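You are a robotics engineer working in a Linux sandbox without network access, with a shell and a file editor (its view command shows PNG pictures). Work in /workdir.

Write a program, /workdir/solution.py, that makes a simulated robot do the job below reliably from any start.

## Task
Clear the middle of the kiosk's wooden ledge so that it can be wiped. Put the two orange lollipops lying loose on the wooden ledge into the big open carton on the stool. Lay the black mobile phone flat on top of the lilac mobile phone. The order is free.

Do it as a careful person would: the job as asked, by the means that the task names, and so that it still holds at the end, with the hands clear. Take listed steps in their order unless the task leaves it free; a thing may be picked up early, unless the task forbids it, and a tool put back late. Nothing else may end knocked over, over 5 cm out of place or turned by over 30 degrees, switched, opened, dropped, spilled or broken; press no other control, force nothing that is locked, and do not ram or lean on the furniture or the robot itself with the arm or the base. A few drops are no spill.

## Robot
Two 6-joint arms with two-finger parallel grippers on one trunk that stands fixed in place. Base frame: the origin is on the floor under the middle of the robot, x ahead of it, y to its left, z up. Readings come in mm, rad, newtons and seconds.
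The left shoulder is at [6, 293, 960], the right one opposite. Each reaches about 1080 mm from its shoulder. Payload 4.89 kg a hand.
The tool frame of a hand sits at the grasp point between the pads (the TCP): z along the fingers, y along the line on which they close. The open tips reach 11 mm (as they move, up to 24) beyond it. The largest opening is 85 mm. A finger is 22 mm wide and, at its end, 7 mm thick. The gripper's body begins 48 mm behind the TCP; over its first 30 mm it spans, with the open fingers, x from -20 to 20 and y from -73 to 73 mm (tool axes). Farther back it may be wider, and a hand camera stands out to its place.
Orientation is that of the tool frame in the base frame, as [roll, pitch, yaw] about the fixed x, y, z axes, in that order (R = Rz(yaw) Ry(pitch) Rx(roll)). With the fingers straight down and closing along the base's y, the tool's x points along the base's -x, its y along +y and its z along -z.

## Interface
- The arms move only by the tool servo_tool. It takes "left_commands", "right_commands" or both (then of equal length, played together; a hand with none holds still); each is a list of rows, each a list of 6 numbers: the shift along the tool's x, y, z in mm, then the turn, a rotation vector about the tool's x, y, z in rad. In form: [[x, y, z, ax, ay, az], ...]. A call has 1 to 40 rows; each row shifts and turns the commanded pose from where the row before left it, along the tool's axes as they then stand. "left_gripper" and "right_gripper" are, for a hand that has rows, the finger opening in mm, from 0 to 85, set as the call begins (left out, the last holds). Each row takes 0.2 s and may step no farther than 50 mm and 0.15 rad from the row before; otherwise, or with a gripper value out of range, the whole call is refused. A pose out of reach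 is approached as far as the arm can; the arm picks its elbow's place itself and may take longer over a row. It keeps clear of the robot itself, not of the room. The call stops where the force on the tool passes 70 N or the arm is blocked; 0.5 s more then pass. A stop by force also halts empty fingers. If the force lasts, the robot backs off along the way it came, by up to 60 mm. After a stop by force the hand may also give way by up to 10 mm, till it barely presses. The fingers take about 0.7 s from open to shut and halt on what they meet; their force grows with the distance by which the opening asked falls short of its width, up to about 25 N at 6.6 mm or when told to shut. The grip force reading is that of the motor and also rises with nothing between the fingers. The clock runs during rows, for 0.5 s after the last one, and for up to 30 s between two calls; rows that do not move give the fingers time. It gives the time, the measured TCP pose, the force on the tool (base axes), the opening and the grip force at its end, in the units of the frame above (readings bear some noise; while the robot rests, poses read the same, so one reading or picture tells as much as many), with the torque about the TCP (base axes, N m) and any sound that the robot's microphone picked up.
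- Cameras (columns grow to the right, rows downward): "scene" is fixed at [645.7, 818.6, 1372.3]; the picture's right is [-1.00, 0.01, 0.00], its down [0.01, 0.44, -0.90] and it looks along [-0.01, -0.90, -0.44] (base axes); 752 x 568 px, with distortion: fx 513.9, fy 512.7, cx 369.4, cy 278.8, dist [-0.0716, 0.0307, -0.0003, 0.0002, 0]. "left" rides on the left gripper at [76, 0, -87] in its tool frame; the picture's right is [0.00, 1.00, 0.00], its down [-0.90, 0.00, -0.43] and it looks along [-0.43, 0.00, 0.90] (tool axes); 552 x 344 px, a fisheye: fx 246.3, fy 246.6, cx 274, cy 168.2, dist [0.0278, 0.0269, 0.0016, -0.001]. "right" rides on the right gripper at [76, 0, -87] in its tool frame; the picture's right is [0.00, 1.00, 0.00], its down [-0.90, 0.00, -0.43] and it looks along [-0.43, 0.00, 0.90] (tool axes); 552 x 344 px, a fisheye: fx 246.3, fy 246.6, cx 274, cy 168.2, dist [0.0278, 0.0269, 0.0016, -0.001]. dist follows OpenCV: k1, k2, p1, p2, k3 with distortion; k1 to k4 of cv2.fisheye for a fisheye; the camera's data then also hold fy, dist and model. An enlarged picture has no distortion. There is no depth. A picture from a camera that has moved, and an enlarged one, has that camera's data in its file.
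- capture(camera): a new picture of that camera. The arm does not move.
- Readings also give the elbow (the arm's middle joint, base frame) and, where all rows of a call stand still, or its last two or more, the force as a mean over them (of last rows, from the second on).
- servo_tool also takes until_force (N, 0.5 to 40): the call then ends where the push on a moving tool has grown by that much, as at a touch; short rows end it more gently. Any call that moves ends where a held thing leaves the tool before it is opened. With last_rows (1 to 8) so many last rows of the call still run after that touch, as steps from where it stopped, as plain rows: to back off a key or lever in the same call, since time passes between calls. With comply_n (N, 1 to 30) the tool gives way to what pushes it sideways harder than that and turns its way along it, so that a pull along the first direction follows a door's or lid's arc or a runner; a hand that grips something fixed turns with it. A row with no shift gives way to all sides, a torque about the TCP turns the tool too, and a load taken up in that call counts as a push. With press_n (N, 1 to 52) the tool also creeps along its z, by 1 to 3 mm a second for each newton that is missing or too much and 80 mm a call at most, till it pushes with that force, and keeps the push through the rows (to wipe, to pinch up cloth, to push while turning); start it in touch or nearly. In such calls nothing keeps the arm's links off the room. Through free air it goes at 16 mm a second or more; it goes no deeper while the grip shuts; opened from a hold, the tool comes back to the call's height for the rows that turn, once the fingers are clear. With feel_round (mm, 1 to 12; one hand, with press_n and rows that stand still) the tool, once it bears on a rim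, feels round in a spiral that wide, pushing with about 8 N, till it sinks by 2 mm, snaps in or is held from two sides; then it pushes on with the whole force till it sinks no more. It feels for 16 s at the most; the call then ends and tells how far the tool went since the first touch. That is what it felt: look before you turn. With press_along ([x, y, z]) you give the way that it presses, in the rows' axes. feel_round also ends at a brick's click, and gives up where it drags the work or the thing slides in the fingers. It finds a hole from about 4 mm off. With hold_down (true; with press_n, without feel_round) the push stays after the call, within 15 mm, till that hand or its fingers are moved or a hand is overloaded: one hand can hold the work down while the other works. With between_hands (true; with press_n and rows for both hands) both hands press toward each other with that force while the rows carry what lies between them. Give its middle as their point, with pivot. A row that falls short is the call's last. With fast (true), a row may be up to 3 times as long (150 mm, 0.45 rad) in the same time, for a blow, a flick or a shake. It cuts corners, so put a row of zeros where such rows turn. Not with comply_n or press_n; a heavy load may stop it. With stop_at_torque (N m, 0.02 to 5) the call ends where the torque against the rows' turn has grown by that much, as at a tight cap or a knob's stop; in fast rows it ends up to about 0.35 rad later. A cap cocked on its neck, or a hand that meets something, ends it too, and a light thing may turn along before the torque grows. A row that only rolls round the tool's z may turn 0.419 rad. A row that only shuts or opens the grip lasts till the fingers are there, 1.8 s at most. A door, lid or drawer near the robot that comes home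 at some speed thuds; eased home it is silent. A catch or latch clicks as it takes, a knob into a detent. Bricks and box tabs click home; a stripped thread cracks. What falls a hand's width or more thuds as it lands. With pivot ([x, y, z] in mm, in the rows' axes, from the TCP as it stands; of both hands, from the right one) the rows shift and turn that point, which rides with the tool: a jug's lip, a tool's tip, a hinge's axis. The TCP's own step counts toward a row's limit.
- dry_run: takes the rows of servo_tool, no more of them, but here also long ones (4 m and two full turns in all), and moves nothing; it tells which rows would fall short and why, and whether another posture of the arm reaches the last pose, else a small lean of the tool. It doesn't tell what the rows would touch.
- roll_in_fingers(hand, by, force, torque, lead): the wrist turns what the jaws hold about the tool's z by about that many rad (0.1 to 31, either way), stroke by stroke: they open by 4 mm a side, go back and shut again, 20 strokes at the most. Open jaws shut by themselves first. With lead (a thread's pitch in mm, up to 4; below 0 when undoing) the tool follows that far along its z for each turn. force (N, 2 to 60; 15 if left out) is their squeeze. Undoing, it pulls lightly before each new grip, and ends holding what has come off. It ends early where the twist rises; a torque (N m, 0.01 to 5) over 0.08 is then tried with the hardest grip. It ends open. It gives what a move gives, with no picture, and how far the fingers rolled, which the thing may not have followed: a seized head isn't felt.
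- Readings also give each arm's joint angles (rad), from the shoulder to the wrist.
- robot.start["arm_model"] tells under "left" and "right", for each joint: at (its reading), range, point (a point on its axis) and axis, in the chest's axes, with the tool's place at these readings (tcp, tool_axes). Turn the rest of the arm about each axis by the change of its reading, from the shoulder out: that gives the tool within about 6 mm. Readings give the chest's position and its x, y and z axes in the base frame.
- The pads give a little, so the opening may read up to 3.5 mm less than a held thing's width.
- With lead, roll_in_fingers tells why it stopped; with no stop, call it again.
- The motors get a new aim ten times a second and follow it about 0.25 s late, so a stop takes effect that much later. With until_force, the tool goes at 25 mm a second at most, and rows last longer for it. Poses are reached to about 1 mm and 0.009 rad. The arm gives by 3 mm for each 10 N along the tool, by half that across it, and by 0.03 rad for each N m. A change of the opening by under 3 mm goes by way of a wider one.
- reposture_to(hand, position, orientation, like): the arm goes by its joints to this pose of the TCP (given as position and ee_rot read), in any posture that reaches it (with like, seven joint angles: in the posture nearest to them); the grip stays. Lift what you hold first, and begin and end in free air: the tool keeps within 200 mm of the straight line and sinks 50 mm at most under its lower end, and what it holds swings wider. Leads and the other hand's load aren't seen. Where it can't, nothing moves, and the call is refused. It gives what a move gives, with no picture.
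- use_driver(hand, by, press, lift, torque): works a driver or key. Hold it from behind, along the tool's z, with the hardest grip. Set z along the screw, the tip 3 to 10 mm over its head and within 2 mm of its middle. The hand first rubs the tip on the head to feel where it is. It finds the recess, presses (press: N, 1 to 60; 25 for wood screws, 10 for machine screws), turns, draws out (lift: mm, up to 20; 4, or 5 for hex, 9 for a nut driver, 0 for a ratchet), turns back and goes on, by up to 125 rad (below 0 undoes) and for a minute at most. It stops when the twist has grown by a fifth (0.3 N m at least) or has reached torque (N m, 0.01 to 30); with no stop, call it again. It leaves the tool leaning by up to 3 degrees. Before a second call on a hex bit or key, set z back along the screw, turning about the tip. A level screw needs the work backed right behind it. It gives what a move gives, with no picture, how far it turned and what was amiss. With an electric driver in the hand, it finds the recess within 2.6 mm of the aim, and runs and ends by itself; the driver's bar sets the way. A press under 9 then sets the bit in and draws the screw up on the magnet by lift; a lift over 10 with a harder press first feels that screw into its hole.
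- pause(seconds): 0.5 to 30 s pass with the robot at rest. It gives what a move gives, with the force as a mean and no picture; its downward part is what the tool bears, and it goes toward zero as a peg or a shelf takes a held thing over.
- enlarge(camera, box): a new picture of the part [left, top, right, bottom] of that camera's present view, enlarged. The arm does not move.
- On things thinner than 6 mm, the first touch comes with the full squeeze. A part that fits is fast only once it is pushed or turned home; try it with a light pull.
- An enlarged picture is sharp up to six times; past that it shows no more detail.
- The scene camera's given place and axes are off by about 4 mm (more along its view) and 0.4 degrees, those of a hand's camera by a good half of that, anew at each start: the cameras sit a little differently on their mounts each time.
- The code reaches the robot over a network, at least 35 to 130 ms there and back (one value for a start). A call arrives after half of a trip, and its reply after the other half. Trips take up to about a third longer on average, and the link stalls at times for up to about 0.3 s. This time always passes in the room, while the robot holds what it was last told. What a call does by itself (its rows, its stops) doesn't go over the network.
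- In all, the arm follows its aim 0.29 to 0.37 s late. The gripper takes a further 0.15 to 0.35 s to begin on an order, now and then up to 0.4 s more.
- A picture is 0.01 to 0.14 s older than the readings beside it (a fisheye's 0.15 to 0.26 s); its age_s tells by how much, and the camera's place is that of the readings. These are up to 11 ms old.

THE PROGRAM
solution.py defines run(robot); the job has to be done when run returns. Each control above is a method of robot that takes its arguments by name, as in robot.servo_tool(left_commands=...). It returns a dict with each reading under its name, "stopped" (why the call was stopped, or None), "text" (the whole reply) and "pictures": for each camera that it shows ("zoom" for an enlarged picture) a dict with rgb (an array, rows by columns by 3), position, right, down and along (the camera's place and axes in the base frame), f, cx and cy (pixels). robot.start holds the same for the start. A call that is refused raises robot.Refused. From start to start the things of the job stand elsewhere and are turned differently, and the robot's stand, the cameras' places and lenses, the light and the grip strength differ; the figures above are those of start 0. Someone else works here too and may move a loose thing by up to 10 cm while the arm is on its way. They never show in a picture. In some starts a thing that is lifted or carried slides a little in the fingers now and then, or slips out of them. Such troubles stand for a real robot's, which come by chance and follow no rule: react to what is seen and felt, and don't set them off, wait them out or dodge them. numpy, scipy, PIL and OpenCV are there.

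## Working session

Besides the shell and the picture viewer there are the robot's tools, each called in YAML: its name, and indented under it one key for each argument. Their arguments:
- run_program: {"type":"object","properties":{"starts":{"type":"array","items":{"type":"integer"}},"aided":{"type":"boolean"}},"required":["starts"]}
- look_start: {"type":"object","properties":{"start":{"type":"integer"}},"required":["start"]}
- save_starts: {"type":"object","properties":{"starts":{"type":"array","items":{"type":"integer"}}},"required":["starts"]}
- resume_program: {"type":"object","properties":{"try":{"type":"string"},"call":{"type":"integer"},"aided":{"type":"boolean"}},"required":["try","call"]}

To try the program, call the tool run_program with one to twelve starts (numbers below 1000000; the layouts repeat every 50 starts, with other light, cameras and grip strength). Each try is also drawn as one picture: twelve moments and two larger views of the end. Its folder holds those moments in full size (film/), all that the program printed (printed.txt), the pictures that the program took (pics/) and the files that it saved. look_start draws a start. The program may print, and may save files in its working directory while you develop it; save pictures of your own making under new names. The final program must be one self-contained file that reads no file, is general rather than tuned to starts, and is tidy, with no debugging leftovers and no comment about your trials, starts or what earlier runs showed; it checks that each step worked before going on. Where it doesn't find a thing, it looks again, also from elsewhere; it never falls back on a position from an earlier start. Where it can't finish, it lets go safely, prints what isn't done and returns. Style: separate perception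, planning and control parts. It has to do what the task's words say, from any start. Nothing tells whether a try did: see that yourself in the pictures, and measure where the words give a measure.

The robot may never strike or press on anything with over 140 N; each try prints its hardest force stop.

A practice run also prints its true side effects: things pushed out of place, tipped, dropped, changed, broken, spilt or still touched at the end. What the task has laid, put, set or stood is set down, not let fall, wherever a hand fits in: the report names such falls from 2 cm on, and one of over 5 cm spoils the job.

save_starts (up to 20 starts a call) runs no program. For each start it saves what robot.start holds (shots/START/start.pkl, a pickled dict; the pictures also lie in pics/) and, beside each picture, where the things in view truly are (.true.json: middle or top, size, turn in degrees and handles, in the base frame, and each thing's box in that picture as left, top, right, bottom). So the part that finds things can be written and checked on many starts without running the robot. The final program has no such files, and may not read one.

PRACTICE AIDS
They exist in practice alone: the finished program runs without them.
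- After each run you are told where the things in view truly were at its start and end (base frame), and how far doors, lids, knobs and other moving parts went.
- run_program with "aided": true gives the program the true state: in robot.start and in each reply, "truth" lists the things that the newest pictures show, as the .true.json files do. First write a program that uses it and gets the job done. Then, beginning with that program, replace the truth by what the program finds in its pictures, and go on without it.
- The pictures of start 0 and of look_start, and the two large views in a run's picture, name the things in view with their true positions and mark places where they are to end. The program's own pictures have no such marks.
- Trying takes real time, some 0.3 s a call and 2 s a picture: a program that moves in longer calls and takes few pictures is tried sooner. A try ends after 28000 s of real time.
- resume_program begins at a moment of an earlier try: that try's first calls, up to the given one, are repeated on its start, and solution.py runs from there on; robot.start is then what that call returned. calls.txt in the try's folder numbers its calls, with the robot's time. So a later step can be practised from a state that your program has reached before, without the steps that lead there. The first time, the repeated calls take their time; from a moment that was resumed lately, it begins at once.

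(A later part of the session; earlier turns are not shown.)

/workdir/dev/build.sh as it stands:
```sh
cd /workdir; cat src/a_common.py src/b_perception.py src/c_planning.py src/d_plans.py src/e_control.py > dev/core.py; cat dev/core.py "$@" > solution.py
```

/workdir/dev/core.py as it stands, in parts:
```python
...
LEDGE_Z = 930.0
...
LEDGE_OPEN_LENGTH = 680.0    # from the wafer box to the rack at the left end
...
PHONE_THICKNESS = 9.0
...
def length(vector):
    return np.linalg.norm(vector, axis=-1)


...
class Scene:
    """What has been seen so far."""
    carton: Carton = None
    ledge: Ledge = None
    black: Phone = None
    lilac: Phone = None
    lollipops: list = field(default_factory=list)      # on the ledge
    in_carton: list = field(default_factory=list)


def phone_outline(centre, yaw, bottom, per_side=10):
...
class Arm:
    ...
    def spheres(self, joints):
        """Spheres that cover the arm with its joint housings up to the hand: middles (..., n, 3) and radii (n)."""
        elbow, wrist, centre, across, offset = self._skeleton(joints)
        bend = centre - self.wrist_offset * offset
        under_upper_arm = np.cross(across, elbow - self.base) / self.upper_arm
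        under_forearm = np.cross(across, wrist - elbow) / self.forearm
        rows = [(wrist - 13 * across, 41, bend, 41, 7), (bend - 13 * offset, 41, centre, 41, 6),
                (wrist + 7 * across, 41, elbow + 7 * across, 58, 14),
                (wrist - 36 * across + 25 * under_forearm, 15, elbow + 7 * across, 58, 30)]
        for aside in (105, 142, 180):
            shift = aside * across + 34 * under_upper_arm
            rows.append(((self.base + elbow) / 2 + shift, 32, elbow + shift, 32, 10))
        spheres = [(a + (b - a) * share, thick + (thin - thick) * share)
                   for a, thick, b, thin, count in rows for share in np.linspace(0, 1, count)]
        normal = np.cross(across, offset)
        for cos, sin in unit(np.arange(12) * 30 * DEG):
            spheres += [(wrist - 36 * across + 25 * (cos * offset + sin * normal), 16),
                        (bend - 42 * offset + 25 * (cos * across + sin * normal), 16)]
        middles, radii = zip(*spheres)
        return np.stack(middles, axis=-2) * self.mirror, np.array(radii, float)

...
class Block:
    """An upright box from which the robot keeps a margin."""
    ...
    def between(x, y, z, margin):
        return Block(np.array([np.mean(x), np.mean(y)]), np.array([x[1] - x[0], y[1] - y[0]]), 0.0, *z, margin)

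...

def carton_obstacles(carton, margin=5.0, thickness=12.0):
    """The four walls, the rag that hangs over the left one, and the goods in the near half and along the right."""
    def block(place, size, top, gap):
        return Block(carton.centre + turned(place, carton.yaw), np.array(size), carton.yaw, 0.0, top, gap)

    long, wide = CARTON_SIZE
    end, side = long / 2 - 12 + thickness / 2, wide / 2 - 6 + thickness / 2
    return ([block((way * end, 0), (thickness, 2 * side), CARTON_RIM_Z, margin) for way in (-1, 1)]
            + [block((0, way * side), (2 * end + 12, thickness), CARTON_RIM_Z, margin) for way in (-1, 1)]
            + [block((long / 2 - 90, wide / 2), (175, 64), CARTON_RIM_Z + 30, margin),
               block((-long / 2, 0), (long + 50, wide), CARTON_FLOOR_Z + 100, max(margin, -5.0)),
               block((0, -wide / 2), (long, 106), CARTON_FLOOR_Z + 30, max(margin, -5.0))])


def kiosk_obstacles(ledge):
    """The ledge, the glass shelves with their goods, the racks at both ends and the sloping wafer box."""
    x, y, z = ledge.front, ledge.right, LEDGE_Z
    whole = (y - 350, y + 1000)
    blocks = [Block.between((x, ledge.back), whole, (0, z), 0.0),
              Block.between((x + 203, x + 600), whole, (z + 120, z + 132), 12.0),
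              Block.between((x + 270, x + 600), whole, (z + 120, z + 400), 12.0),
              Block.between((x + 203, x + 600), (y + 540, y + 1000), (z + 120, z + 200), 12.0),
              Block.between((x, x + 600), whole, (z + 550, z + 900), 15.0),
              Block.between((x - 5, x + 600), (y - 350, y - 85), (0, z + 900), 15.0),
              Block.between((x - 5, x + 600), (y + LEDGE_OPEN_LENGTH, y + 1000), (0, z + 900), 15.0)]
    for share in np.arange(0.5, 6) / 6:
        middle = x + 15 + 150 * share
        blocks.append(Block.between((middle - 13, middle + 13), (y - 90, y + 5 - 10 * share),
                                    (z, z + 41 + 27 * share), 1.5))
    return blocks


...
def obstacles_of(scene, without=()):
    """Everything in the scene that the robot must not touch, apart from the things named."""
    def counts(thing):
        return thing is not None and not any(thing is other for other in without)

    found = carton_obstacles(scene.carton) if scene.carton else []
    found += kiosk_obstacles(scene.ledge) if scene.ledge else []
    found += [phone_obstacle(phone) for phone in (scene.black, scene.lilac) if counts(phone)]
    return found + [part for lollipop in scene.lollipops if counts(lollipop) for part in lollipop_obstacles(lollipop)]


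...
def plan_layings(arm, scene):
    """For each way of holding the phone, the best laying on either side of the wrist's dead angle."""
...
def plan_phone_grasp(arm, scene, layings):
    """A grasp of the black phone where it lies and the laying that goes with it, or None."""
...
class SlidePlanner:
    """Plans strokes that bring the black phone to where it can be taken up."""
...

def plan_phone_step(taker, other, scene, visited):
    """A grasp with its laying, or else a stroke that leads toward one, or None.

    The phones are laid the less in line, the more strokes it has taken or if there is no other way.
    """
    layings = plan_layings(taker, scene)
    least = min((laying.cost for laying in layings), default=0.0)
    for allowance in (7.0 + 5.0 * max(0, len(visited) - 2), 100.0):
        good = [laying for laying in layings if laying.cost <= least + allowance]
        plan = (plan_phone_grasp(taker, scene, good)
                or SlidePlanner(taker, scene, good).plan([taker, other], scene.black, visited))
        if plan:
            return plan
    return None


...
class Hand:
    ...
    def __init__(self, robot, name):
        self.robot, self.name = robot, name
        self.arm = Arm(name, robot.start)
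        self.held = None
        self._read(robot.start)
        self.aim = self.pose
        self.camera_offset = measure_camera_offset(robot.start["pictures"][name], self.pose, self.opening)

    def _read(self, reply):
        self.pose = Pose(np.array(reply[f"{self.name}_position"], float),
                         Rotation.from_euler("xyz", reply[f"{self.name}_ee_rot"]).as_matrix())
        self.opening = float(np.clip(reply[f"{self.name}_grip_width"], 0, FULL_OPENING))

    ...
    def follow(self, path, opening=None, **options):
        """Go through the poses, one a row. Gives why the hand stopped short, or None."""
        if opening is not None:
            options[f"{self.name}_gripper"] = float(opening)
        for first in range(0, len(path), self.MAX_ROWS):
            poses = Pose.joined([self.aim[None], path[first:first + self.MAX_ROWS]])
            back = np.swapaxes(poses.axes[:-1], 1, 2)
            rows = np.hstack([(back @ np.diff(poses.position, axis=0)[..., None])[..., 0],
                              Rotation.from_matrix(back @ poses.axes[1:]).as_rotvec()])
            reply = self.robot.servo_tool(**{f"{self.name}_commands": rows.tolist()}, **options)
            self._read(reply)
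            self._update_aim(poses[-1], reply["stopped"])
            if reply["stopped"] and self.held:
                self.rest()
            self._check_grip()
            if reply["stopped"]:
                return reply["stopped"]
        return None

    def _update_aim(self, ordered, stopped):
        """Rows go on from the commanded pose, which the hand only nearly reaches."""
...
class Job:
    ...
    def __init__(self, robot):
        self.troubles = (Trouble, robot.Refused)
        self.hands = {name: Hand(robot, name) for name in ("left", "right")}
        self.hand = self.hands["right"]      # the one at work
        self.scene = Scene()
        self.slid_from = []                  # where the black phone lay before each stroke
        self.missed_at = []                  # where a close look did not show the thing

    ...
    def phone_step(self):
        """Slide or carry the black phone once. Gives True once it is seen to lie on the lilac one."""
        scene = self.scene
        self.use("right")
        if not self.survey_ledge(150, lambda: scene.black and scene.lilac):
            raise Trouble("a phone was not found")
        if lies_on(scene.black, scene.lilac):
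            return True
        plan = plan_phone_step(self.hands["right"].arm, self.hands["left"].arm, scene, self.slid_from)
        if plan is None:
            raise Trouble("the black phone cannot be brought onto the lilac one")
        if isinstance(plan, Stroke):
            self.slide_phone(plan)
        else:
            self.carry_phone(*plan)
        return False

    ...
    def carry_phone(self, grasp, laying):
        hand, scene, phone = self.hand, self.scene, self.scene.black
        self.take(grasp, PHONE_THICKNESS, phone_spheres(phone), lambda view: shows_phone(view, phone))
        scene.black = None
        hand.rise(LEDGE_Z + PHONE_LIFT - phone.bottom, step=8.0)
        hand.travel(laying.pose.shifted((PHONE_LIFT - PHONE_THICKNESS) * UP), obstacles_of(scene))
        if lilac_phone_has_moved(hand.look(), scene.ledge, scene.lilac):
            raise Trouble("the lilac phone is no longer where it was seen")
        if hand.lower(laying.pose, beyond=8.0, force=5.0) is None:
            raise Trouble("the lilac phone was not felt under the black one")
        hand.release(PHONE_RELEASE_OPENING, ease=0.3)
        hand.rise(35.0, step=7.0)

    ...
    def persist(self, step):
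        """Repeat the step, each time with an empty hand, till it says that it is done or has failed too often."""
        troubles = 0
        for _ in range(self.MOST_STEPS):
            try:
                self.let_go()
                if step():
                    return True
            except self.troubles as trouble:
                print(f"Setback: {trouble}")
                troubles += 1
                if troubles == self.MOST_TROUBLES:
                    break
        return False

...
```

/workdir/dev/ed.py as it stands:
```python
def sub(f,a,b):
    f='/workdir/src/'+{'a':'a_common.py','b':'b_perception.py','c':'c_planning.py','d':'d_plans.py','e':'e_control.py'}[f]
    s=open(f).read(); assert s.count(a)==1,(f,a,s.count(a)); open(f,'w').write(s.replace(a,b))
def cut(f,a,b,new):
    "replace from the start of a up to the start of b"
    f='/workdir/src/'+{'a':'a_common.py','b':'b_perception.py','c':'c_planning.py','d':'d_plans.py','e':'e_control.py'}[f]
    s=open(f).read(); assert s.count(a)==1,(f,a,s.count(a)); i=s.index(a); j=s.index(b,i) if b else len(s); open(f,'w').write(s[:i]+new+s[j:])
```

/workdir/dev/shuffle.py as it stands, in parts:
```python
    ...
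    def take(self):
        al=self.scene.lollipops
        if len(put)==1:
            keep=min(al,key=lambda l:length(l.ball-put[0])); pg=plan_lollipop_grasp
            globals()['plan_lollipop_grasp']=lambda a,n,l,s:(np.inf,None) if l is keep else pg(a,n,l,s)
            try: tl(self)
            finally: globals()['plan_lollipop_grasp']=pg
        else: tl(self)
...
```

```bash
cd /workdir && python3 - <<'EOF'
import sys; sys.path.insert(0,'dev')
from ed import *
sub('c',"""        for aside in (105, 142, 180):
            shift = aside * across + 34 * under_upper_arm
""","""        for aside, below in ((105, 49), (130, 48), (155, 45), (180, 39)):
            shift = aside * across + below * under_upper_arm
""")
EOF
sh dev/build.sh dev/harness.py; cat dev/t5.py; cat dev/t12.py
```

```text
import sys,pickle,time,json; sys.path.insert(0,'dev')
exec(open('dev/core.py').read())
np.set_printoptions(suppress=True,precision=1,linewidth=200)
def scene_of(s):
    st=pickle.load(open(f'shots/{s}/start.pkl','rb')); R=Arm('right',st); L=Arm('left',st)
    t=json.load(open(f'shots/{s}/pics/000_scene.true.json'))['things']
    o=np.array(t[1]['top'][:2])-[634,36]
    ph=[Phone(np.array(x['centre'][:2]),wrapped((x['yaw']+90)*DEG,np.pi)) for x in t[3:5]]
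    return R,L,o,Scene(Carton(np.array([547,20])+o,9.8*DEG),Ledge(850+o[0],-308+o[1]),ph[0],ph[1],[])
def play(R,L,o,sc,rng):
    t0=time.time(); vis=[]; out=f'{o} lilac({sc.lilac.centre[0]-o[0]:.0f},{sc.lilac.centre[1]-o[1]:.0f},{sc.lilac.yaw/DEG:.0f})'; ok=False
    for k in range(8):
        out+=f' ({sc.black.centre[0]-o[0]:.0f},{sc.black.centre[1]-o[1]:.0f},{sc.black.yaw/DEG:.0f})'
        k=plan_phone_step(R,L,sc,vis)
        if k is None: out+=' FAIL'; break
        if not isinstance(k,Stroke): out+=f' TAKE lean{k[1].lean/DEG:.0f} {"A" if k[1].camera_ahead else "B"} cost{k[1].cost:.1f}'; ok=True; break
        vis.append(sc.black)
        a,b=k.path[0],k.path[-1]; turn=Rotation.from_matrix(b.axes@a.axes.T).as_rotvec()[2]
        c=b.to_base(a.to_tool(at_height(sc.black.centre,939))[None])[0,:2]
        out+=f' {k.arm.name[0]}{k.opening:.0f}/{np.degrees(np.arccos(-a.axes[2,2])):.0f}'
        sc.black=Phone(c+rng.normal(0,2,2),sc.black.yaw+turn*rng.uniform(.7,1))
    return ok,len(vis),out+f' t{time.time()-t0:.1f}'
if __name__=='__main__':
    rng=np.random.default_rng(0)
    for s in map(int,sys.argv[1:]): print(s,play(*scene_of(s),rng)[2],flush=True)
import sys; sys.path.insert(0,'dev')
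from t5 import *
seed,n=map(int,sys.argv[1:3]); cnt=[]
def free(p,others,led):
    ol=phone_outline(p.centre,p.yaw,930.)[:,:2]
    return ol[:,1].min()>led.right+12 and ol[:,1].max()<led.right+495 and all(q.outside(ol).min()>8 for q in others)
for i in range(seed,seed+n):
    rng=np.random.default_rng(i); R,L,o,sc=scene_of(int(rng.choice([0,3,6,6,1,1,5,11])))
    while rng.random()<.97:
        p=Phone(o+[945,-245]+rng.uniform(-1,1,2)*[35,80],rng.uniform(-1.57,1.57))
        if free(p,[],sc.ledge): sc.lilac=p if rng.random()<.6 else sc.lilac; break
    while True:
        p=Phone(o+[945,-40]+rng.uniform(-1,1,2)*[50,130],rng.uniform(-1.57,1.57))
        if free(p,[sc.lilac],sc.ledge): sc.black=p; break
    ok,k,out=play(R,L,o,sc,rng); cnt.append(k if ok else 9)
    if not ok or k>3 or n==1: print(i,out,flush=True)
print(np.bincount(cnt))
```

```bash
cd /workdir && (python3 dev/t5.py $(seq 0 14) > /tmp/a.txt & python3 dev/t5.py $(seq 15 29) > /tmp/b.txt; wait; cat /tmp/a.txt /tmp/b.txt)
```

```text
0 [0. 0.] lilac(945,-245,0) (949,-109,20) TAKE lean18 B cost0.0 t0.3
1 [50. 50.] lilac(945,-245,0) (986,-83,-84) r85/47 (945,-104,-99) r45/42 (945,-21,-124) TAKE lean42 B cost7.7 t4.0
2 [0. 0.] lilac(945,-245,0) (910,-66,-76) r85/17 (940,-30,-105) TAKE lean30 B cost4.0 t1.4
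3 [ 0. 50.] lilac(945,-245,0) (932,-55,-64) r65/22 (958,-117,-40) TAKE lean48 B cost9.7 t2.5
4 [50. 50.] lilac(945,-245,0) (951,-49,86) l85/42 (940,-20,58) TAKE lean42 B cost7.7 t1.3
5 [-50.   0.] lilac(945,-245,0) (968,-103,85) r85/12 (952,-93,68) TAKE lean18 B cost0.0 t1.5
6 [50.  0.] lilac(945,-245,0) (943,-88,-89) r65/32 (930,-30,-107) r85/37 (940,-105,-132) TAKE lean30 B cost4.0 t2.1
7 [ 0. 50.] lilac(945,-245,0) (963,-93,-69) r85/37 (947,-32,-10) TAKE lean33 A cost6.9 t1.4
8 [0. 0.] lilac(945,-245,0) (928,-89,-82) r65/22 (935,-33,-107) TAKE lean30 B cost4.0 t1.6
9 [50. 50.] lilac(939,-177,-49) (972,-20,-2) r45/52 (951,-44,3) r65/37 (938,-44,9) TAKE lean33 A cost16.0 t1.1
10 [0. 0.] lilac(945,-245,0) (911,-91,-78) r85/17 (936,-68,-114) TAKE lean21 B cost4.9 t1.3
11 [-50.  50.] lilac(945,-245,0) (946,-106,10) TAKE lean21 B cost4.9 t0.3
12 [50.  0.] lilac(945,-245,0) (944,-72,-59) r85/47 (948,-131,-24) TAKE lean30 A cost6.0 t1.1
13 [0. 0.] lilac(945,-245,0) (942,-35,-37) r85/32 (972,-54,-7) TAKE lean30 A cost4.0 t1.3
14 [50. 50.] lilac(937,-221,-3) (978,9,0) l45/42 (944,-101,-4) TAKE lean33 A cost0.0 t1.2
15 [50.  0.] lilac(945,-245,0) (922,-102,87) r65/27 (929,-32,71) r85/32 (937,-105,46) TAKE lean30 B cost4.0 t2.7
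16 [50. 50.] lilac(945,-245,0) (956,-97,-74) r85/47 (924,-90,-101) r45/37 (934,-21,-114) TAKE lean45 B cost9.7 t3.6
17 [0. 0.] lilac(945,-245,0) (948,-81,7) r85/22 (948,-92,-4) TAKE lean18 A cost4.0 t1.2
18 [0. 0.] lilac(945,-245,0) (933,-45,75) TAKE lean30 B cost4.0 t0.3
19 [-50.   0.] lilac(945,-245,0) (942,-70,24) r85/17 (960,-69,33) TAKE lean18 B cost0.0 t1.6
20 [50.  0.] lilac(945,-245,0) (948,-89,-3) TAKE lean30 A cost4.0 t0.2
21 [0. 0.] lilac(941,-227,-2) (954,-22,4) TAKE lean24 A cost2.0 t0.3
22 [0. 0.] lilac(945,-245,0) (971,-62,-87) r85/37 (946,-42,-110) TAKE lean30 B cost4.0 t1.3
23 [0. 0.] lilac(945,-245,0) (960,-46,-90) r85/32 (940,-33,-112) TAKE lean30 B cost4.0 t1.3
24 [0. 0.] lilac(927,-244,3) (945,-62,-13) r65/22 (971,-92,5) TAKE lean21 B cost0.0 t1.6
25 [ 0. 50.] lilac(945,-245,0) (939,-96,-7) TAKE lean21 A cost5.5 t0.3
26 [0. 0.] lilac(945,-245,0) (944,-96,33) TAKE lean18 B cost0.0 t0.2
27 [50. 50.] lilac(937,-238,0) (941,-49,-86) r65/37 (935,-105,-112) TAKE lean48 B cost3.5 t1.5
28 [50.  0.] lilac(945,-245,0) (932,-62,73) r85/32 (935,-92,60) TAKE lean30 B cost4.0 t1.0
29 [ 0. 50.] lilac(945,-245,0) (972,-107,-78) r85/37 (930,-92,-111) TAKE lean21 B cost4.9 t1.7
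```

```bash
cd /workdir && python3 - <<'EOF'
import sys; sys.path.insert(0,'dev')
from ed import *
sub('a',"""    in_carton: list = field(default_factory=list)
""","""    in_carton: list = field(default_factory=list)
    caution: float = 0.0     # added to the margins round the carton and the shelves once an arm has been blocked
""")
sub('c',"def carton_obstacles(carton, margin=5.0, thickness=12.0):","def carton_obstacles(carton, margin, thickness=12.0):")
cut('c','def kiosk_obstacles(ledge):','    for share in np.arange(0.5, 6) / 6:','''def kiosk_obstacles(ledge, margin):
    """The ledge, the glass shelves with their goods, the racks at both ends and the sloping wafer box."""
    x, y, z = ledge.front, ledge.right, LEDGE_Z
    whole = (y - 350, y + 1000)
    blocks = [Block.between((x, ledge.back), whole, (0, z), 0.0),
              Block.between((x + 203, x + 600), whole, (z + 120, z + 132), margin),
              Block.between((x + 270, x + 600), whole, (z + 120, z + 400), margin),
              Block.between((x + 203, x + 600), (y + 540, y + 1000), (z + 120, z + 200), margin),
              Block.between((x - 3, x + 600), whole, (z + 547, z + 900), margin),
              Block.between((x - 8, x + 600), (y - 350, y - 82), (0, z + 900), margin),
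              Block.between((x - 8, x + 600), (y + LEDGE_OPEN_LENGTH - 3, y + 1000), (0, z + 900), margin)]
''')
sub('c',"""    found = carton_obstacles(scene.carton) if scene.carton else []
    found += kiosk_obstacles(scene.ledge) if scene.ledge else []
""","""    found = carton_obstacles(scene.carton, 5.0 + scene.caution) if scene.carton else []
    found += kiosk_obstacles(scene.ledge, 12.0 + scene.caution) if scene.ledge else []
""")
cut('d','def plan_phone_step(','','''def plan_phone_step(taker, other, scene, visited, slide_first):
    """A grasp with its laying, or else a stroke that leads toward one, or None.

    The phones are laid the less in line, the more strokes it has taken or if there is no other way.
    """
    layings = plan_layings(taker, scene)
    least = min((laying.cost for laying in layings), default=0.0)
    for allowance in (7.0 + 5.0 * max(0, len(visited) - 2), 100.0):
        good = [laying for laying in layings if laying.cost <= least + allowance]
        plan = plan_phone_grasp(taker, scene, good)
        if plan is None or slide_first:
            plan = SlidePlanner(taker, scene, good).plan([taker, other], scene.black, visited) or plan
        if plan:
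            return plan
    return None


''')
sub('e',"""        self.held = None
        self._read(robot.start)
""","""        self.held = None
        self.blocked = False                 # whether the arm met something in its last move
        self._read(robot.start)
""")
sub('e',"""            self._update_aim(poses[-1], reply["stopped"])
""","""            self._update_aim(poses[-1], reply["stopped"])
            self.blocked = "blocked" in (reply["stopped"] or "")
""")
sub('e',"""        self.missed_at = [] ""","""        self.taken_from = []                 # where it lay before each try to take it
        self.missed_at = [] """)
sub('e',"""        plan = plan_phone_step(self.hands["right"].arm, self.hands["left"].arm, scene, self.slid_from)
""","""        failures_here = sum(length(earlier.centre - scene.black.centre) < 8.0 for earlier in self.taken_from)
        plan = plan_phone_step(self.hands["right"].arm, self.hands["left"].arm, scene, self.slid_from,
                               slide_first=failures_here >= 2)
""")
sub('e',"""        self.take(grasp, PHONE_THICKNESS,""","""        self.taken_from.append(phone)
        self.take(grasp, PHONE_THICKNESS,""")
sub('e',"""                troubles += 1
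""","""                self.scene.caution = self.scene.caution + 4.0 if self.hand.blocked else self.scene.caution / 2
                troubles += 1
""")
EOF
sed -i 's/plan_phone_step(R,L,sc,vis)/plan_phone_step(R,L,sc,vis,False)/' dev/t5.py
grep -n "kiosk_obstacles\|carton_obstacles" src/*.py dev/t6.py dev/fake.py dev/shuffle.py; sh dev/build.sh dev/harness.py; cat src/b_perception.py
```

```text
src/c_planning.py:129:def carton_obstacles(carton, margin, thickness=12.0):
src/c_planning.py:143:def kiosk_obstacles(ledge, margin):
src/c_planning.py:175:    found = carton_obstacles(scene.carton, 5.0 + scene.caution) if scene.carton else []
src/c_planning.py:176:    found += kiosk_obstacles(scene.ledge, 12.0 + scene.caution) if scene.ledge else []
src/d_plans.py:183:    walls = carton_obstacles(scene.carton, -CARTON_GIVE, thickness=120.0)
dev/t6.py:15:        print(o,f'w{g.width} lean{np.degrees(np.arccos(-g.pose.axes[2,2])):.0f} ball',turned(b[:2]-sc.carton.centre,-sc.carton.yaw).round(),(b[2]-698.5).round(),'end',turned(e[:2]-sc.carton.centre,-sc.carton.yaw).round(),(e[2]-686).round(),'z',d.axes[:,2],'room',clearance(L,straight_path(d.shifted(348*UP),d,5.),g.width+10,carton_obstacles(sc.carton,0.),load).min().round(),'roll',L.joints(g.pose)[0][5].round(1),L.joints(d)[0][5].round(1),f't{time.time()-t:.1f}')
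# ======================================================================================
# Perception
# ======================================================================================

class View:
    """A picture of a hand's fisheye camera, with the parts that the hand and its load hide masked out."""

    def __init__(self, picture, tool, opening, camera_offset=(0.0, 0.0, 0.0)):
        self.picture = picture
        self.position = picture["position"] + tool.axes @ camera_offset
        self.axes = np.array([picture["right"], picture["down"], picture["along"]], float)
        self.rgb = np.asarray(picture["rgb"], np.float32)
        rows, columns = np.indices(self.rgb.shape[:2])
        self.free = (np.hypot(columns - picture["cx"], rows - picture["cy"]) < 1.13 * picture["f"]).astype(np.uint8)
        for piece in finger_segments(opening) + [PALM]:
            self.hide(tool.to_base(edge_points(piece, 8.0)))

    def hide(self, points, border=7):
        """Mask the convex outline of these points."""
        outline = cv2.convexHull(self.project(points).round().astype(np.int32))
        cv2.fillConvexPoly(self.free, outline, 0)
        cv2.polylines(self.free, [outline], True, 0, 2 * border)

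    def project(self, points):
        """The pixels (..., 2) at which points (..., 3) appear."""
        seen = (points - self.position) @ self.axes.T
        radius = np.maximum(length(seen[..., :2]), 1e-9)
        angle = np.arctan2(radius, seen[..., 2])
        spread = angle * np.polyval([*self.picture["dist"][::-1], 1.0], np.minimum(angle, 1.5) ** 2)
        return (seen[..., :2] * (spread / radius)[..., None] * (self.picture["f"], self.picture["fy"])
                + (self.picture["cx"], self.picture["cy"]))

    def sample(self, points):
        """The colours at the points (..., 3), and which of them are in sight."""
        pixels = self.project(points).astype(np.float32).reshape(len(points), -1, 2)
        colours = cv2.remap(self.rgb, pixels, None, cv2.INTER_LINEAR, borderMode=cv2.BORDER_REPLICATE)
        seen = cv2.remap(self.free, pixels, None, cv2.INTER_NEAREST) > 0
        return Colours(*np.moveaxis(colours.reshape(points.shape) + 1.0, -1, 0), seen.reshape(points.shape[:-1]))


@dataclass
class Colours:
    """Sampled colours. They are told apart by ratios, which hold in any light."""
    red: np.ndarray
    green: np.ndarray
    blue: np.ndarray
    seen: np.ndarray

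    @property
    def wooden(self):
        return self.seen & (self.red > 1.3 * self.green + 12) & (self.green > self.blue)

    @property
    def pale(self):
        return self.seen & (self.blue > 0.72 * self.red) & (self.green > 100)

    @property
    def lilac(self):
        return self.pale & (self.red + self.blue > 2.1 * self.green) & (self.blue > 0.97 * self.green)

    @property
    def dark(self):
        return self.seen & ~self.wooden & (self.green <= 100)

    @property
    def orange(self):
        hue = (self.green - self.blue) / np.maximum(self.red - self.blue, 1.0)
        return self.seen & (hue > 0.22) & (hue < 0.8) & (self.red > 1.15 * self.blue)

    @property
    def blue_or_green(self):
        return self.seen & (np.maximum(self.green, self.blue) > 1.15 * self.red + 5)


def measure_camera_offset(picture, tool, opening):
    """How far the camera sits from its given place (tool axes), judged by the open fingertips' light flanks."""
    view = View(picture, tool, opening)
    inner, outer = opening / 2 + 1.8, opening / 2 + 7.3
    root, end = tip_reach(opening) - 37.5, tip_reach(opening) - 2.5
    borders = [((inner, root + 2), (inner, end - 3), 8, (1, 0)), ((outer, root + 2), (outer, end - 14), 8, (-1, 0)),
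               ((inner + 1.5, root), (outer - 1.5, root), 4, (0, 1.5)),
               ((inner + 1.5, end), (outer - 1.5, end), 2, (0, -1.5))]
    marks = np.array([[(FINGER_HALF_WIDTH, side * y, z), (0, side * inward[0], inward[1])] for side in (-1, 1)
                      for first, last, count, inward in borders for y, z in np.linspace(first, last, count)])
    offset = np.zeros(3)
    for step, count, width in ((1.5, 7, 1.5), (0.5, 3, 0.8), (0.15, 4, 0.6)):
        offsets = offset + np.stack(combinations(*[np.arange(-count, count + 1) * step] * 3), axis=-1)
        inside, outside = (view.sample(tool.to_base(marks[:, 0] + depth * marks[:, 1] - offsets[:, None])).blue
                           for depth in (width, -width))
        offset = offsets[((inside - outside) / (inside + outside + 40)).mean(axis=1).argmax()]
    return offset


MAP_STEP = 2.0


def level_grid(x_range, y_range):
    """The points (rows, columns, 2) of a map whose rows run along x and whose columns along y."""
    return np.stack(np.meshgrid(np.arange(*x_range, MAP_STEP), np.arange(*y_range, MAP_STEP), indexing="ij"), axis=-1)


def match_rectangle(grid, evidence, size, yaws, weight):
    """The centre, yaw and score of the rectangle that suits the evidence best.

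    The weight of a point is a function of how far it lies outside the rectangle's outline.
    """
    reach = MAP_STEP * (length(size) / 2 // MAP_STEP + 6)
    offsets = level_grid((-reach, reach + 1), (-reach, reach + 1))
    matches = []
    for yaw in yaws:
        kernel = weight((np.abs(turned(offsets, -yaw)) - size / 2).max(axis=-1)).astype(np.float32)
        scores = cv2.filter2D(evidence.astype(np.float32), -1, kernel / kernel[kernel > 0].sum(),
                              borderType=cv2.BORDER_CONSTANT)
        matches.append((grid.reshape(-1, 2)[scores.argmax()], yaw, scores.max()))
    return max(matches, key=lambda match: match[2])


@dataclass
class BoxFit:
    centre: np.ndarray
    yaw: float
    in_sight: float          # length of the outline that the view shows
    borne_out: np.ndarray    # for each of the four sides, the length along which an edge was found


def fit_box(view, centre, yaw, size, heights, feature, tilt=(0.0, 0.0)):
    """Fit the outline of an upright box to where the feature rises on the way out of it."""
    normals = unit(np.arange(4) * np.pi / 2)
    spans = [np.arange(6 - half, half - 5, 4.0) for half in np.tile(size[::-1] / 2, 2)]
    side = np.concatenate([np.full(len(span), index) for index, span in enumerate(spans)])
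    along = np.concatenate(spans)
    outline = normals[side] * size / 2 + along[:, None] * normals[(side + 1) % 4]
    for reach, tolerance in ((12.0, 3.0), (7.0, 1.5), (5.0, 1.0)):
        points, outward = centre + turned(outline, yaw), turned(normals[side], yaw)
        z = np.where(dot(view.position[:2] - points, outward) > 0, *heights) + (points - centre) @ tilt
        offsets = np.arange(-reach - 3, reach + 3.1, 0.25)
        colours = view.sample(at_height(points[:, None] + offsets[:, None] * outward[:, None], z[:, None]))
        slope = gaussian_filter1d(feature(colours), 4.0, axis=1, order=1)
        peak = np.where(np.abs(offsets) <= reach, slope, -np.inf).argmax(axis=1)
        near_peak = np.abs(offsets - offsets[peak, None]) <= 3.0
        clear = ((slope * near_peak).sum(axis=1) > 14.0) & np.all(colours.seen | ~near_peak, axis=1)
        effect, miss = at_height(outward, -along / 50)[clear], offsets[peak][clear]
        change = np.zeros(3)
        for _ in range(8):
            trust = 1 / (1 + ((miss - effect @ change) / tolerance) ** 2)
            change = np.linalg.solve((effect.T * trust) @ effect + 0.05 * np.eye(3), (effect.T * trust) @ miss)
        centre, yaw = centre + change[:2], yaw + change[2] / 50
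    on_edge = side[clear][np.abs(miss - effect @ change) < 2.5]
    return BoxFit(centre, yaw, 4.0 * colours.seen.all(axis=1).sum(), 4.0 * np.bincount(on_edge, minlength=4))


# ---- The furniture -------------------------------------------------------------------

def fit_rim(view, carton):
    return fit_box(view, carton.centre, carton.yaw, CARTON_SIZE, (CARTON_RIM_Z,) * 2, lambda colours: -colours.red)


def refit_carton(view, carton):
    """The exact place of a carton that stands within about a centimetre of this one, or None."""
    fit = fit_rim(view, carton)
    far, left, _, right = fit.borne_out
    return Carton(fit.centre, fit.yaw) if far > 150 and left + right > 120 else None


def find_carton(view):
    """The carton, by the light cut edge of its rim."""
    grid = level_grid((200, 1000), (-350, 450))
    colours = view.sample(at_height(grid, CARTON_RIM_Z))
    ridges = cv2.morphologyEx(colours.green, cv2.MORPH_TOPHAT, np.ones((15, 15), np.uint8))
    buff = colours.seen & (colours.red > 1.08 * colours.blue) & (colours.red < 1.45 * colours.green)
    centre, yaw, _ = match_rectangle(grid, np.minimum(ridges, 50.0) * buff, CARTON_SIZE,
                                     np.arange(-40, 41, 1.5) * DEG, lambda outside: np.abs(outside + 4) < 5)
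    return refit_carton(view, Carton(centre, yaw))


def shows_carton(view, carton):
    """Whether the part of the rim that is in sight lies where it is expected."""
    fit = fit_rim(view, carton)
    return fit.borne_out.sum() > 0.58 * fit.in_sight


def find_ledge(view):
    """The ledge, as a band of red wood of the known depth that ends at the foot of the wafer box."""
    grid = level_grid((700, 1250), (-500, 400))
    colours = view.sample(at_height(grid, LEDGE_Z))
    share = (colours.wooden & (colours.red > 1.7 * colours.green) & (colours.red > 90)).mean(axis=1)
    rows = round(LEDGE_DEPTH / MAP_STEP)
    rise = gaussian_filter1d(share, 1.5, order=1)
    band = np.convolve(share, np.ones(rows) / rows, "valid")[:-1]
    first = int(np.argmax(band + rise[:-rows] - rise[rows:]))
    printed = cv2.morphologyEx(colours.blue_or_green[first + 15:first + rows - 15].astype(np.uint8),
                               cv2.MORPH_OPEN, np.ones((25, 3), np.uint8))
    foot = [grid[0, np.flatnonzero(row)[-1], 1] + 2.5 * MAP_STEP for row in printed if row.any()]
    return Ledge(grid[first, 0, 0], float(np.median(foot))) if band[first] > 0.15 and len(foot) > 45 else None


def ledge_grid(ledge, beyond=0.0):
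    return level_grid((ledge.front - beyond, ledge.back + beyond), (ledge.right, ledge.right + LEDGE_OPEN_LENGTH))


def floor_grid(carton):
    long, wide = CARTON_SIZE / 2 - 10
    return carton.centre + turned(level_grid((-long, long), (-wide, wide)), carton.yaw)


# ---- The phones ----------------------------------------------------------------------

def match_phone(grid, evidence):
    centre, yaw, score = match_rectangle(grid, evidence, PHONE_SIZE, np.arange(-90, 90, 3) * DEG,
                                         lambda outside: np.select([outside < 0, outside < 8], [1.0, -0.5]))
    return Phone(centre, yaw) if score > 0.4 else None


def fit_phone(view, phone):
    """The exact place of a phone that lies within about a centimetre of this one, or None."""
    fit = fit_box(view, phone.centre, phone.yaw, PHONE_SIZE, (phone.bottom + 1, phone.top - 1),
                  lambda colours: colours.red - colours.green, phone.slope)
    found = fit.borne_out.sum() > max(60.0, 0.4 * fit.in_sight)
    return replace(phone, centre=fit.centre, yaw=fit.yaw) if found else None


def find_lilac_phone(view, ledge):
    grid = ledge_grid(ledge, 40.0)
    colours = view.sample(at_height(grid, LEDGE_Z + PHONE_THICKNESS))
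    rough = match_phone(grid, np.select([colours.lilac, colours.pale, colours.wooden], [1.0, 0.2, -1.0]))
    return rough and fit_phone(view, rough)


def settled(phone, beneath):
    """The phone at the height and slope at which it rests: on the ledge, on the other phone, or leaning on that."""
    points = np.concatenate([phone_outline(one.centre, one.yaw, 0.0, 40)[:, :2] for one in (phone, beneath)]
                            + [phone.centre[None]])
    outside = np.stack([phone.outside(points), beneath.outside(points)])
    under, shared = outside[0] < 0.1, outside.max(axis=0) < 0.1
    if not np.any(shared & (outside.min(axis=0) < -3.0)):
        return Phone(phone.centre, phone.yaw)
    *slope, height = linprog([0, 0, 1], -at_height(points[under] - phone.centre, 1.0),
                             -PHONE_THICKNESS * shared[under], bounds=[(-0.3, 0.3), (-0.3, 0.3), (0, None)]).x
    return Phone(phone.centre, phone.yaw, LEDGE_Z + height, tuple(slope))


def find_black_phone(view, ledge, lilac):
    grid = ledge_grid(ledge, -4.0)
    colours = view.sample(at_height(grid, LEDGE_Z + PHONE_THICKNESS / 2))
    phone = match_phone(grid, np.select([colours.wooden | colours.lilac, colours.dark, colours.pale], [-1.0, 1.0, 0.1]))
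    for _ in range(2):
        phone = phone and fit_phone(view, settled(phone, lilac) if lilac else phone)
    return phone


def shows_phone(view, phone):
    seen = fit_phone(view, phone)
    return seen is not None and length(seen.centre - phone.centre) < 8.0 and abs(seen.yaw - phone.yaw) < 5 * DEG


def lilac_phone_has_moved(view, ledge, lilac):
    """Whether lilac shows beside the place where that phone was seen, or wood within it."""
    grid = ledge_grid(ledge)
    colours = view.sample(at_height(grid, lilac.top))
    outside = lilac.outside(grid)
    wrong = (colours.lilac & (outside > 10) & (outside < 110)) | (colours.wooden & (outside < -10))
    return np.count_nonzero(wrong) * MAP_STEP ** 2 > 800


# ---- The lollipops -------------------------------------------------------------------

def orange_glow(colours):
    """High on the wrapper, and about equally low on wood, card and paper."""
    return colours.red - colours.blue / 2


def mean_of_seen(values, seen):
    """The mean along the last axis. Where less than half is in sight, the rest counts as nothing."""
    return (values * seen).sum(axis=-1) / np.maximum(seen.sum(axis=-1), seen.shape[-1] / 2)


def sample_rings(view, middles, radii):
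    """The colours (n, 20, radii) on circles that face the camera, round the middles (n, 3)."""
    sight = (middles - view.position) / length(middles - view.position)[:, None]
    right = np.cross(sight, view.axes[1])
    right /= length(right)[:, None]
    circle = unit(np.arange(20) * 18 * DEG) @ np.stack([right, np.cross(sight, right)], axis=1)
    return view.sample(middles[:, None, None] + circle[:, :, None] * radii[:, None])


def ball_contrasts(view, middles):
    """How much balls at these places (n, 3) stand out in each direction (n, 20), and where that is in sight."""
    colours = sample_rings(view, middles, BALL_RADIUS + np.arange(-5.0, 6.0, 2.0))
    inside, outside = orange_glow(colours)[..., :3].mean(axis=-1), orange_glow(colours)[..., 3:].mean(axis=-1)
    return np.clip(1 - outside / np.maximum(inside, 1), -0.5, 0.5), colours.seen.all(axis=-1)


def shows_ball(view, middle, least_green=0.0):
    """Whether there is a bright orange ball here, which stands out nearly all round."""
    contrasts, seen = ball_contrasts(view, middle[None])
    wrapper = sample_rings(view, middle[None], np.array([4.0, 8.0, 11.0]))
    return (seen.mean() > 0.35 and np.percentile(contrasts[seen], 30) > 0.16
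            and wrapper.orange[wrapper.seen].mean() > 0.6 and np.median(wrapper.green[wrapper.seen]) > least_green)


def stick_scores(view, balls, yaws, bottom):
    """How much sticks that run so from these balls (n, 2) stand out as thin yellow lines."""
    along = np.linspace(28, STICK_LENGTH - 2, 14)
    axis = Lollipop(balls[:, None], yaws[:, None], bottom).point(along)
    aside = at_height(unit(yaws + np.pi / 2), 0.0)[:, None, None] * np.array([-1.0, 1.0, -5.0, 5.0])[:, None]
    colours = view.sample(axis[:, :, None] + aside)
    yellow = colours.green - colours.blue
    ridge = (yellow[..., :2].mean(axis=-1) - yellow[..., 2:].max(axis=-1)) / (colours.red[..., 0] + 30)
    return mean_of_seen(np.clip(ridge, 0.0, 0.7), colours.seen.all(axis=-1))


def fit_lollipop(view, lollipop, steps):
    """The lollipop shifted and turned by up to three of each step to suit the view, and its stick's score."""
    for step in steps:
        x, y, turn = combinations(*[np.arange(-3, 4) * step] * 3)
        balls, yaws = lollipop.ball + np.stack([x, y], axis=-1), lollipop.yaw + turn / 60
        ball = mean_of_seen(*ball_contrasts(view, at_height(balls, lollipop.bottom + BALL_RADIUS)))
        stick = stick_scores(view, balls, yaws, lollipop.bottom)
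        best = np.argmax(ball + stick / 2)
        lollipop = replace(lollipop, ball=balls[best], yaw=yaws[best])
    return lollipop, stick[best]


def find_lollipops(view, grid, bottom):
    """The orange lollipops that lie at this height, with their balls within the map."""
    colours = view.sample(at_height(grid, bottom + BALL_RADIUS))
    glow, ground = orange_glow(colours), np.median(np.append(colours.green[colours.seen], 0.0))
    blobs = (cv2.GaussianBlur(glow, (0, 0), 3.5) - cv2.GaussianBlur(glow, (0, 0), 10.0)) * colours.seen
    peaks = (blobs == cv2.dilate(blobs, np.ones((9, 9)))) & (blobs > 8.0)
    yaws = np.arange(0, 360, 2) * DEG
    found = []
    for peak in grid[peaks][np.argsort(-blobs[peaks])[:40]]:
        yaw = yaws[stick_scores(view, np.tile(peak, (len(yaws), 1)), yaws, bottom).argmax()]
        lollipop, stick = fit_lollipop(view, Lollipop(peak, yaw, bottom), (2.5, 1.0, 0.4))
        new = all(length(lollipop.ball - other.ball) > 1.5 * BALL_RADIUS for other in found)
        blur = length(lollipop.point(0.0) - view.position) / 250      # from afar the stick is thinner than a pixel
        if new and stick * max(blur, 1.0) > 0.14 and shows_ball(view, lollipop.point(0.0), 1.25 * ground):
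            found.append(lollipop)
    return found


def shows_lollipop(view, lollipop):
    """Whether the lollipop is still in its place. The fingers may hide either its ball or its stick."""
    lollipop, stick = fit_lollipop(view, lollipop, (1.2,))
    return stick > 0.22 or shows_ball(view, lollipop.point(0.0))
```

```bash
cd /workdir && (python3 dev/t12.py 1000 60 > /tmp/a.txt & python3 dev/t12.py 1060 60 > /tmp/b.txt; wait; cat /tmp/a.txt /tmp/b.txt)
```

```text
[13 37  8  2]
1081 [50. 50.] lilac(944,-183,15) (897,-18,15) FAIL t7.6
[17 35  5  2  0  0  0  0  0  1]
```

```bash
cd /workdir && python3 - <<'EOF'
import sys; sys.path.insert(0,'dev')
from ed import *
sub('e','''        """Repeat the step, each time with an empty hand, till it says that it is done or has failed too often."""
''','''        """Repeat the step, each time with an empty hand, till it says that it is done or has failed too often.

        The margins grow after the arm has been blocked, and shrink back after setbacks of other kinds.
        """
''')
EOF
sh dev/build.sh dev/harness.py
```

```text
(no output)
```

run_program:
  starts: [159,164,209,214,201,204,216,227]
  aided: true

```text
start 159: the program ran to its end; ended at 232 s after 112 calls; force stops 0; side effects: none; picture: runs/031_start159/film.png
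truly, at the start (base frame, mm): lollipop middle [984.0, 191.0, 939.0], turned -15.0 degrees; big carton top [684.0, 86.0, 684.0], turned -80.0 degrees; lollipop middle [965.0, 148.0, 939.0], turned -30.0 degrees; mobile phone middle [1022.0, 30.0, 934.0], turned 88.0 degrees; mobile phone middle [989.0, -127.0, 934.0], turned -139.0 degrees; beige rag middle [752.0, 279.0, 923.0], its own corners [[676.0, 315.0, 807.0], [665.0, 233.0, 904.0], [824.0, 249.0, 879.0], [839.0, 300.0, 844.0]], 24% lying open
truly, at the end (base frame, mm): lollipop middle [669.0, 107.0, 694.0], turned 132.0 degrees; mobile phone middle [990.0, -126.0, 943.0], turned 57.0 degrees; mobile phone middle [989.0, -127.0, 934.0], turned -139.0 degrees; beige rag middle [752.0, 279.0, 923.0], its own corners [[676.0, 315.0, 807.0], [665.0, 233.0, 904.0], [824.0, 249.0, 879.0], [839.0, 300.0, 844.0]], 24% lying open
truly, parts that move: brass door key turns from -35 (shut) to 100 (open) degrees: -0 at the start, -0 to -0 on the way, -0 at the end; steel door key turns from -35 (shut) to 100 (open) degrees: 0 at the start, 0 to 0 on the way, 0 at the end
Done: the middle of the ledge is clear.

start 164: the program ran to its end; ended at 299 s after 137 calls; force stops 0; side effects: none; picture: runs/031_start164/film.png
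truly, at the start (base frame, mm): lollipop middle [984.0, 191.0, 939.0], turned -15.0 degrees; big carton top [684.0, 86.0, 684.0], turned -80.0 degrees; lollipop middle [965.0, 147.0, 939.0], turned -30.0 degrees; mobile phone middle [1028.0, 59.0, 934.0], turned 90.0 degrees; mobile phone middle [987.0, -171.0, 934.0], turned -93.0 degrees
truly, at the end (base frame, mm): mobile phone middle [987.0, -170.0, 943.0], turned 87.0 degrees; mobile phone middle [987.0, -171.0, 934.0], turned -92.0 degrees; beige rag middle [752.0, 279.0, 923.0], its own corners [[676.0, 315.0, 807.0], [665.0, 233.0, 904.0], [824.0, 249.0, 879.0], [839.0, 299.0, 844.0]], 24% lying open
truly, parts that move: brass door key turns from -35 (shut) to 100 (open) degrees: -0 at the start, -0 to -0 on the way, -0 at the end; steel door key turns from -35 (shut) to 100 (open) degrees: 0 at the start, 0 to 0 on the way, 0 at the end
Setback: the thing is no longer where it was seen
Done: the middle of the ledge is clear.

start 209: the program ran to its end; ended at 76 s after 47 calls; force stops 0; side effects: none; picture: runs/031_start209/film.png
truly, at the start (base frame, mm): lollipop middle [984.0, 191.0, 939.0], turned -15.0 degrees; big carton top [684.0, 86.0, 684.0], turned -80.0 degrees; lollipop middle [965.0, 147.0, 939.0], turned -30.0 degrees; mobile phone middle [1022.0, 30.0, 934.0], turned 88.0 degrees; mobile phone middle [989.0, -127.0, 934.0], turned -139.0 degrees
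truly, at the end (base frame, mm): lollipop middle [984.0, 191.0, 939.0], turned -15.0 degrees; big carton top [684.0, 86.0, 684.0], turned -80.0 degrees; lollipop middle [965.0, 147.0, 939.0], turned -30.0 degrees; mobile phone middle [1022.0, 30.0, 934.0], turned 88.0 degrees; mobile phone middle [989.0, -127.0, 934.0], turned -139.0 degrees; beige rag middle [752.0, 279.0, 923.0], its own corners [[676.0, 315.0, 807.0], [665.0, 233.0, 904.0], [824.0, 249.0, 879.0], [839.0, 299.0, 844.0]], 24% lying open
Setback: the carton was not found
Setback: the carton was not found
Setback: the carton was not found
Setback: the carton was not found
Setback: the carton was not found
Not done: both orange lollipops are to lie in the carton; the black phone is to lie on the lilac phone

start 214: the program ran to its end; ended at 243 s after 114 calls; force stops 0; side effects: none; picture: runs/031_start214/film.png
truly, at the start (base frame, mm): lollipop middle [984.0, 191.0, 939.0], turned -15.0 degrees; big carton top [684.0, 86.0, 684.0], turned -80.0 degrees; lollipop middle [965.0, 148.0, 939.0], turned -30.0 degrees; mobile phone middle [1028.0, 59.0, 934.0], turned 90.0 degrees; mobile phone middle [987.0, -171.0, 934.0], turned -92.0 degrees; beige rag middle [752.0, 279.0, 923.0], its own corners [[676.0, 315.0, 807.0], [665.0, 233.0, 904.0], [824.0, 249.0, 879.0], [839.0, 300.0, 844.0]], 24% lying open
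truly, at the end (base frame, mm): mobile phone middle [989.0, -170.0, 943.0], turned 87.0 degrees; mobile phone middle [987.0, -171.0, 934.0], turned -92.0 degrees; beige rag middle [752.0, 279.0, 923.0], its own corners [[676.0, 315.0, 807.0], [665.0, 233.0, 904.0], [824.0, 249.0, 879.0], [839.0, 300.0, 844.0]], 24% lying open
truly, parts that move: brass door key turns from -35 (shut) to 100 (open) degrees: -0 at the start, -0 to -0 on the way, -0 at the end; steel door key turns from -35 (shut) to 100 (open) degrees: 0 at the start, 0 to 0 on the way, 0 at the end
Done: the middle of the ledge is clear.

start 201: the program ran to its end; ended at 292 s after 141 calls; force stops 0; side effects: none; picture: runs/031_start201/film.png
truly, at the start (base frame, mm): lollipop middle [984.0, 191.0, 939.0], turned -15.0 degrees; big carton top [684.0, 86.0, 684.0], turned -80.0 degrees; lollipop middle [965.0, 148.0, 939.0], turned -30.0 degrees; mobile phone middle [1036.0, -33.0, 934.0], turned 6.0 degrees; mobile phone middle [995.0, -195.0, 934.0], turned -90.0 degrees; left carton flap middle [280.0, 1000.0, 1035.0], turned to 112.1 degrees (shut 0.0, open 200.0)
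truly, at the end (base frame, mm): lollipop middle [667.0, 99.0, 694.0], turned 126.0 degrees; mobile phone middle [995.0, -186.0, 943.0], turned -90.0 degrees; mobile phone middle [995.0, -195.0, 934.0], turned -90.0 degrees; beige rag middle [752.0, 279.0, 923.0], its own corners [[676.0, 315.0, 807.0], [665.0, 233.0, 904.0], [824.0, 249.0, 879.0], [839.0, 300.0, 844.0]], 24% lying open
truly, parts that move: left carton flap turns from 0 (shut) to 200 (open) degrees: 112.1 at the start, 112.1 to 112.1 on the way, 112.1 at the end; brass door key turns from -35 (shut) to 100 (open) degrees: -0 at the start, -0 to -0 on the way, -0 at the end; steel door key turns from -35 (shut) to 100 (open) degrees: 0 at the start, 0 to 0 on the way, 0 at the end
Done: the middle of the ledge is clear.

start 204: the program ran to its end; ended at 259 s after 125 calls; force stops 0; side effects: none; picture: runs/031_start204/film.png
truly, at the start (base frame, mm): lollipop middle [984.0, 191.0, 939.0], turned -15.0 degrees; big carton top [684.0, 86.0, 684.0], turned -80.0 degrees; lollipop middle [965.0, 147.0, 939.0], turned -30.0 degrees; mobile phone middle [1001.0, 1.0, 934.0], turned -4.0 degrees; mobile phone middle [995.0, -195.0, 934.0], turned -90.0 degrees; beige rag middle [752.0, 279.0, 923.0], its own corners [[676.0, 315.0, 807.0], [665.0, 233.0, 904.0], [824.0, 249.0, 879.0], [839.0, 299.0, 844.0]], 24% lying open
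truly, at the end (base frame, mm): lollipop middle [665.0, 102.0, 694.0], turned 126.0 degrees; mobile phone middle [995.0, -195.0, 943.0], turned -92.0 degrees; mobile phone middle [995.0, -195.0, 934.0], turned -90.0 degrees; beige rag middle [752.0, 279.0, 923.0], its own corners [[676.0, 315.0, 807.0], [665.0, 233.0, 904.0], [824.0, 249.0, 879.0], [839.0, 299.0, 844.0]], 24% lying open
truly, parts that move: brass door key turns from -35 (shut) to 100 (open) degrees: -0 at the start, -0 to -0 on the way, -0 at the end; steel door key turns from -35 (shut) to 100 (open) degrees: 0 at the start, 0 to 0 on the way, 0 at the end
Done: the middle of the ledge is clear.

start 216: the program ran to its end; ended at 224 s after 104 calls; force stops 0; side effects: none; picture: runs/031_start216/film.png
truly, at the start (base frame, mm): lollipop middle [984.0, 191.0, 939.0], turned -15.0 degrees; big carton top [684.0, 86.0, 684.0], turned -80.0 degrees; lollipop middle [965.0, 147.0, 939.0], turned -30.0 degrees; mobile phone middle [1006.0, -47.0, 934.0], turned -164.0 degrees; mobile phone middle [995.0, -195.0, 934.0], turned -90.0 degrees
truly, at the end (base frame, mm): lollipop middle [683.0, 81.0, 694.0], turned 111.0 degrees; mobile phone middle [998.0, -179.0, 943.0], turned 105.0 degrees; mobile phone middle [995.0, -195.0, 934.0], turned -90.0 degrees; beige rag middle [752.0, 279.0, 923.0], its own corners [[676.0, 315.0, 807.0], [665.0, 233.0, 904.0], [824.0, 249.0, 879.0], [839.0, 299.0, 844.0]], 24% lying open
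truly, parts that move: brass door key turns from -35 (shut) to 100 (open) degrees: -0 at the start, -0 to -0 on the way, -0 at the end; steel door key turns from -35 (shut) to 100 (open) degrees: 0 at the start, 0 to 0 on the way, 0 at the end
Setback: the held thing slipped out of the fingers
Done: the middle of the ledge is clear.

start 227: the program ran to its end; ended at 234 s after 113 calls; force stops 0; side effects: none; picture: runs/031_start227/film.png
truly, at the start (base frame, mm): lollipop middle [984.0, 191.0, 939.0], turned -15.0 degrees; big carton top [684.0, 86.0, 684.0], turned -80.0 degrees; lollipop middle [965.0, 147.0, 939.0], turned -30.0 degrees; mobile phone middle [991.0, 1.0, 934.0], turned 4.0 degrees; mobile phone middle [987.0, -188.0, 934.0], turned 90.0 degrees
truly, at the end (base frame, mm): mobile phone middle [987.0, -183.0, 943.0], turned -90.0 degrees; mobile phone middle [987.0, -188.0, 934.0], turned 90.0 degrees; beige rag middle [752.0, 279.0, 923.0], its own corners [[676.0, 315.0, 807.0], [665.0, 233.0, 904.0], [824.0, 249.0, 879.0], [840.0, 299.0, 844.0]], 24% lying open
truly, parts that move: brass door key turns from -35 (shut) to 100 (open) degrees: -0 at the start, -0 to -0 on the way, -0 at the end; steel door key turns from -35 (shut) to 100 (open) degrees: 0 at the start, 0 to 0 on the way, 0 at the end
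Done: the middle of the ledge is clear.
```

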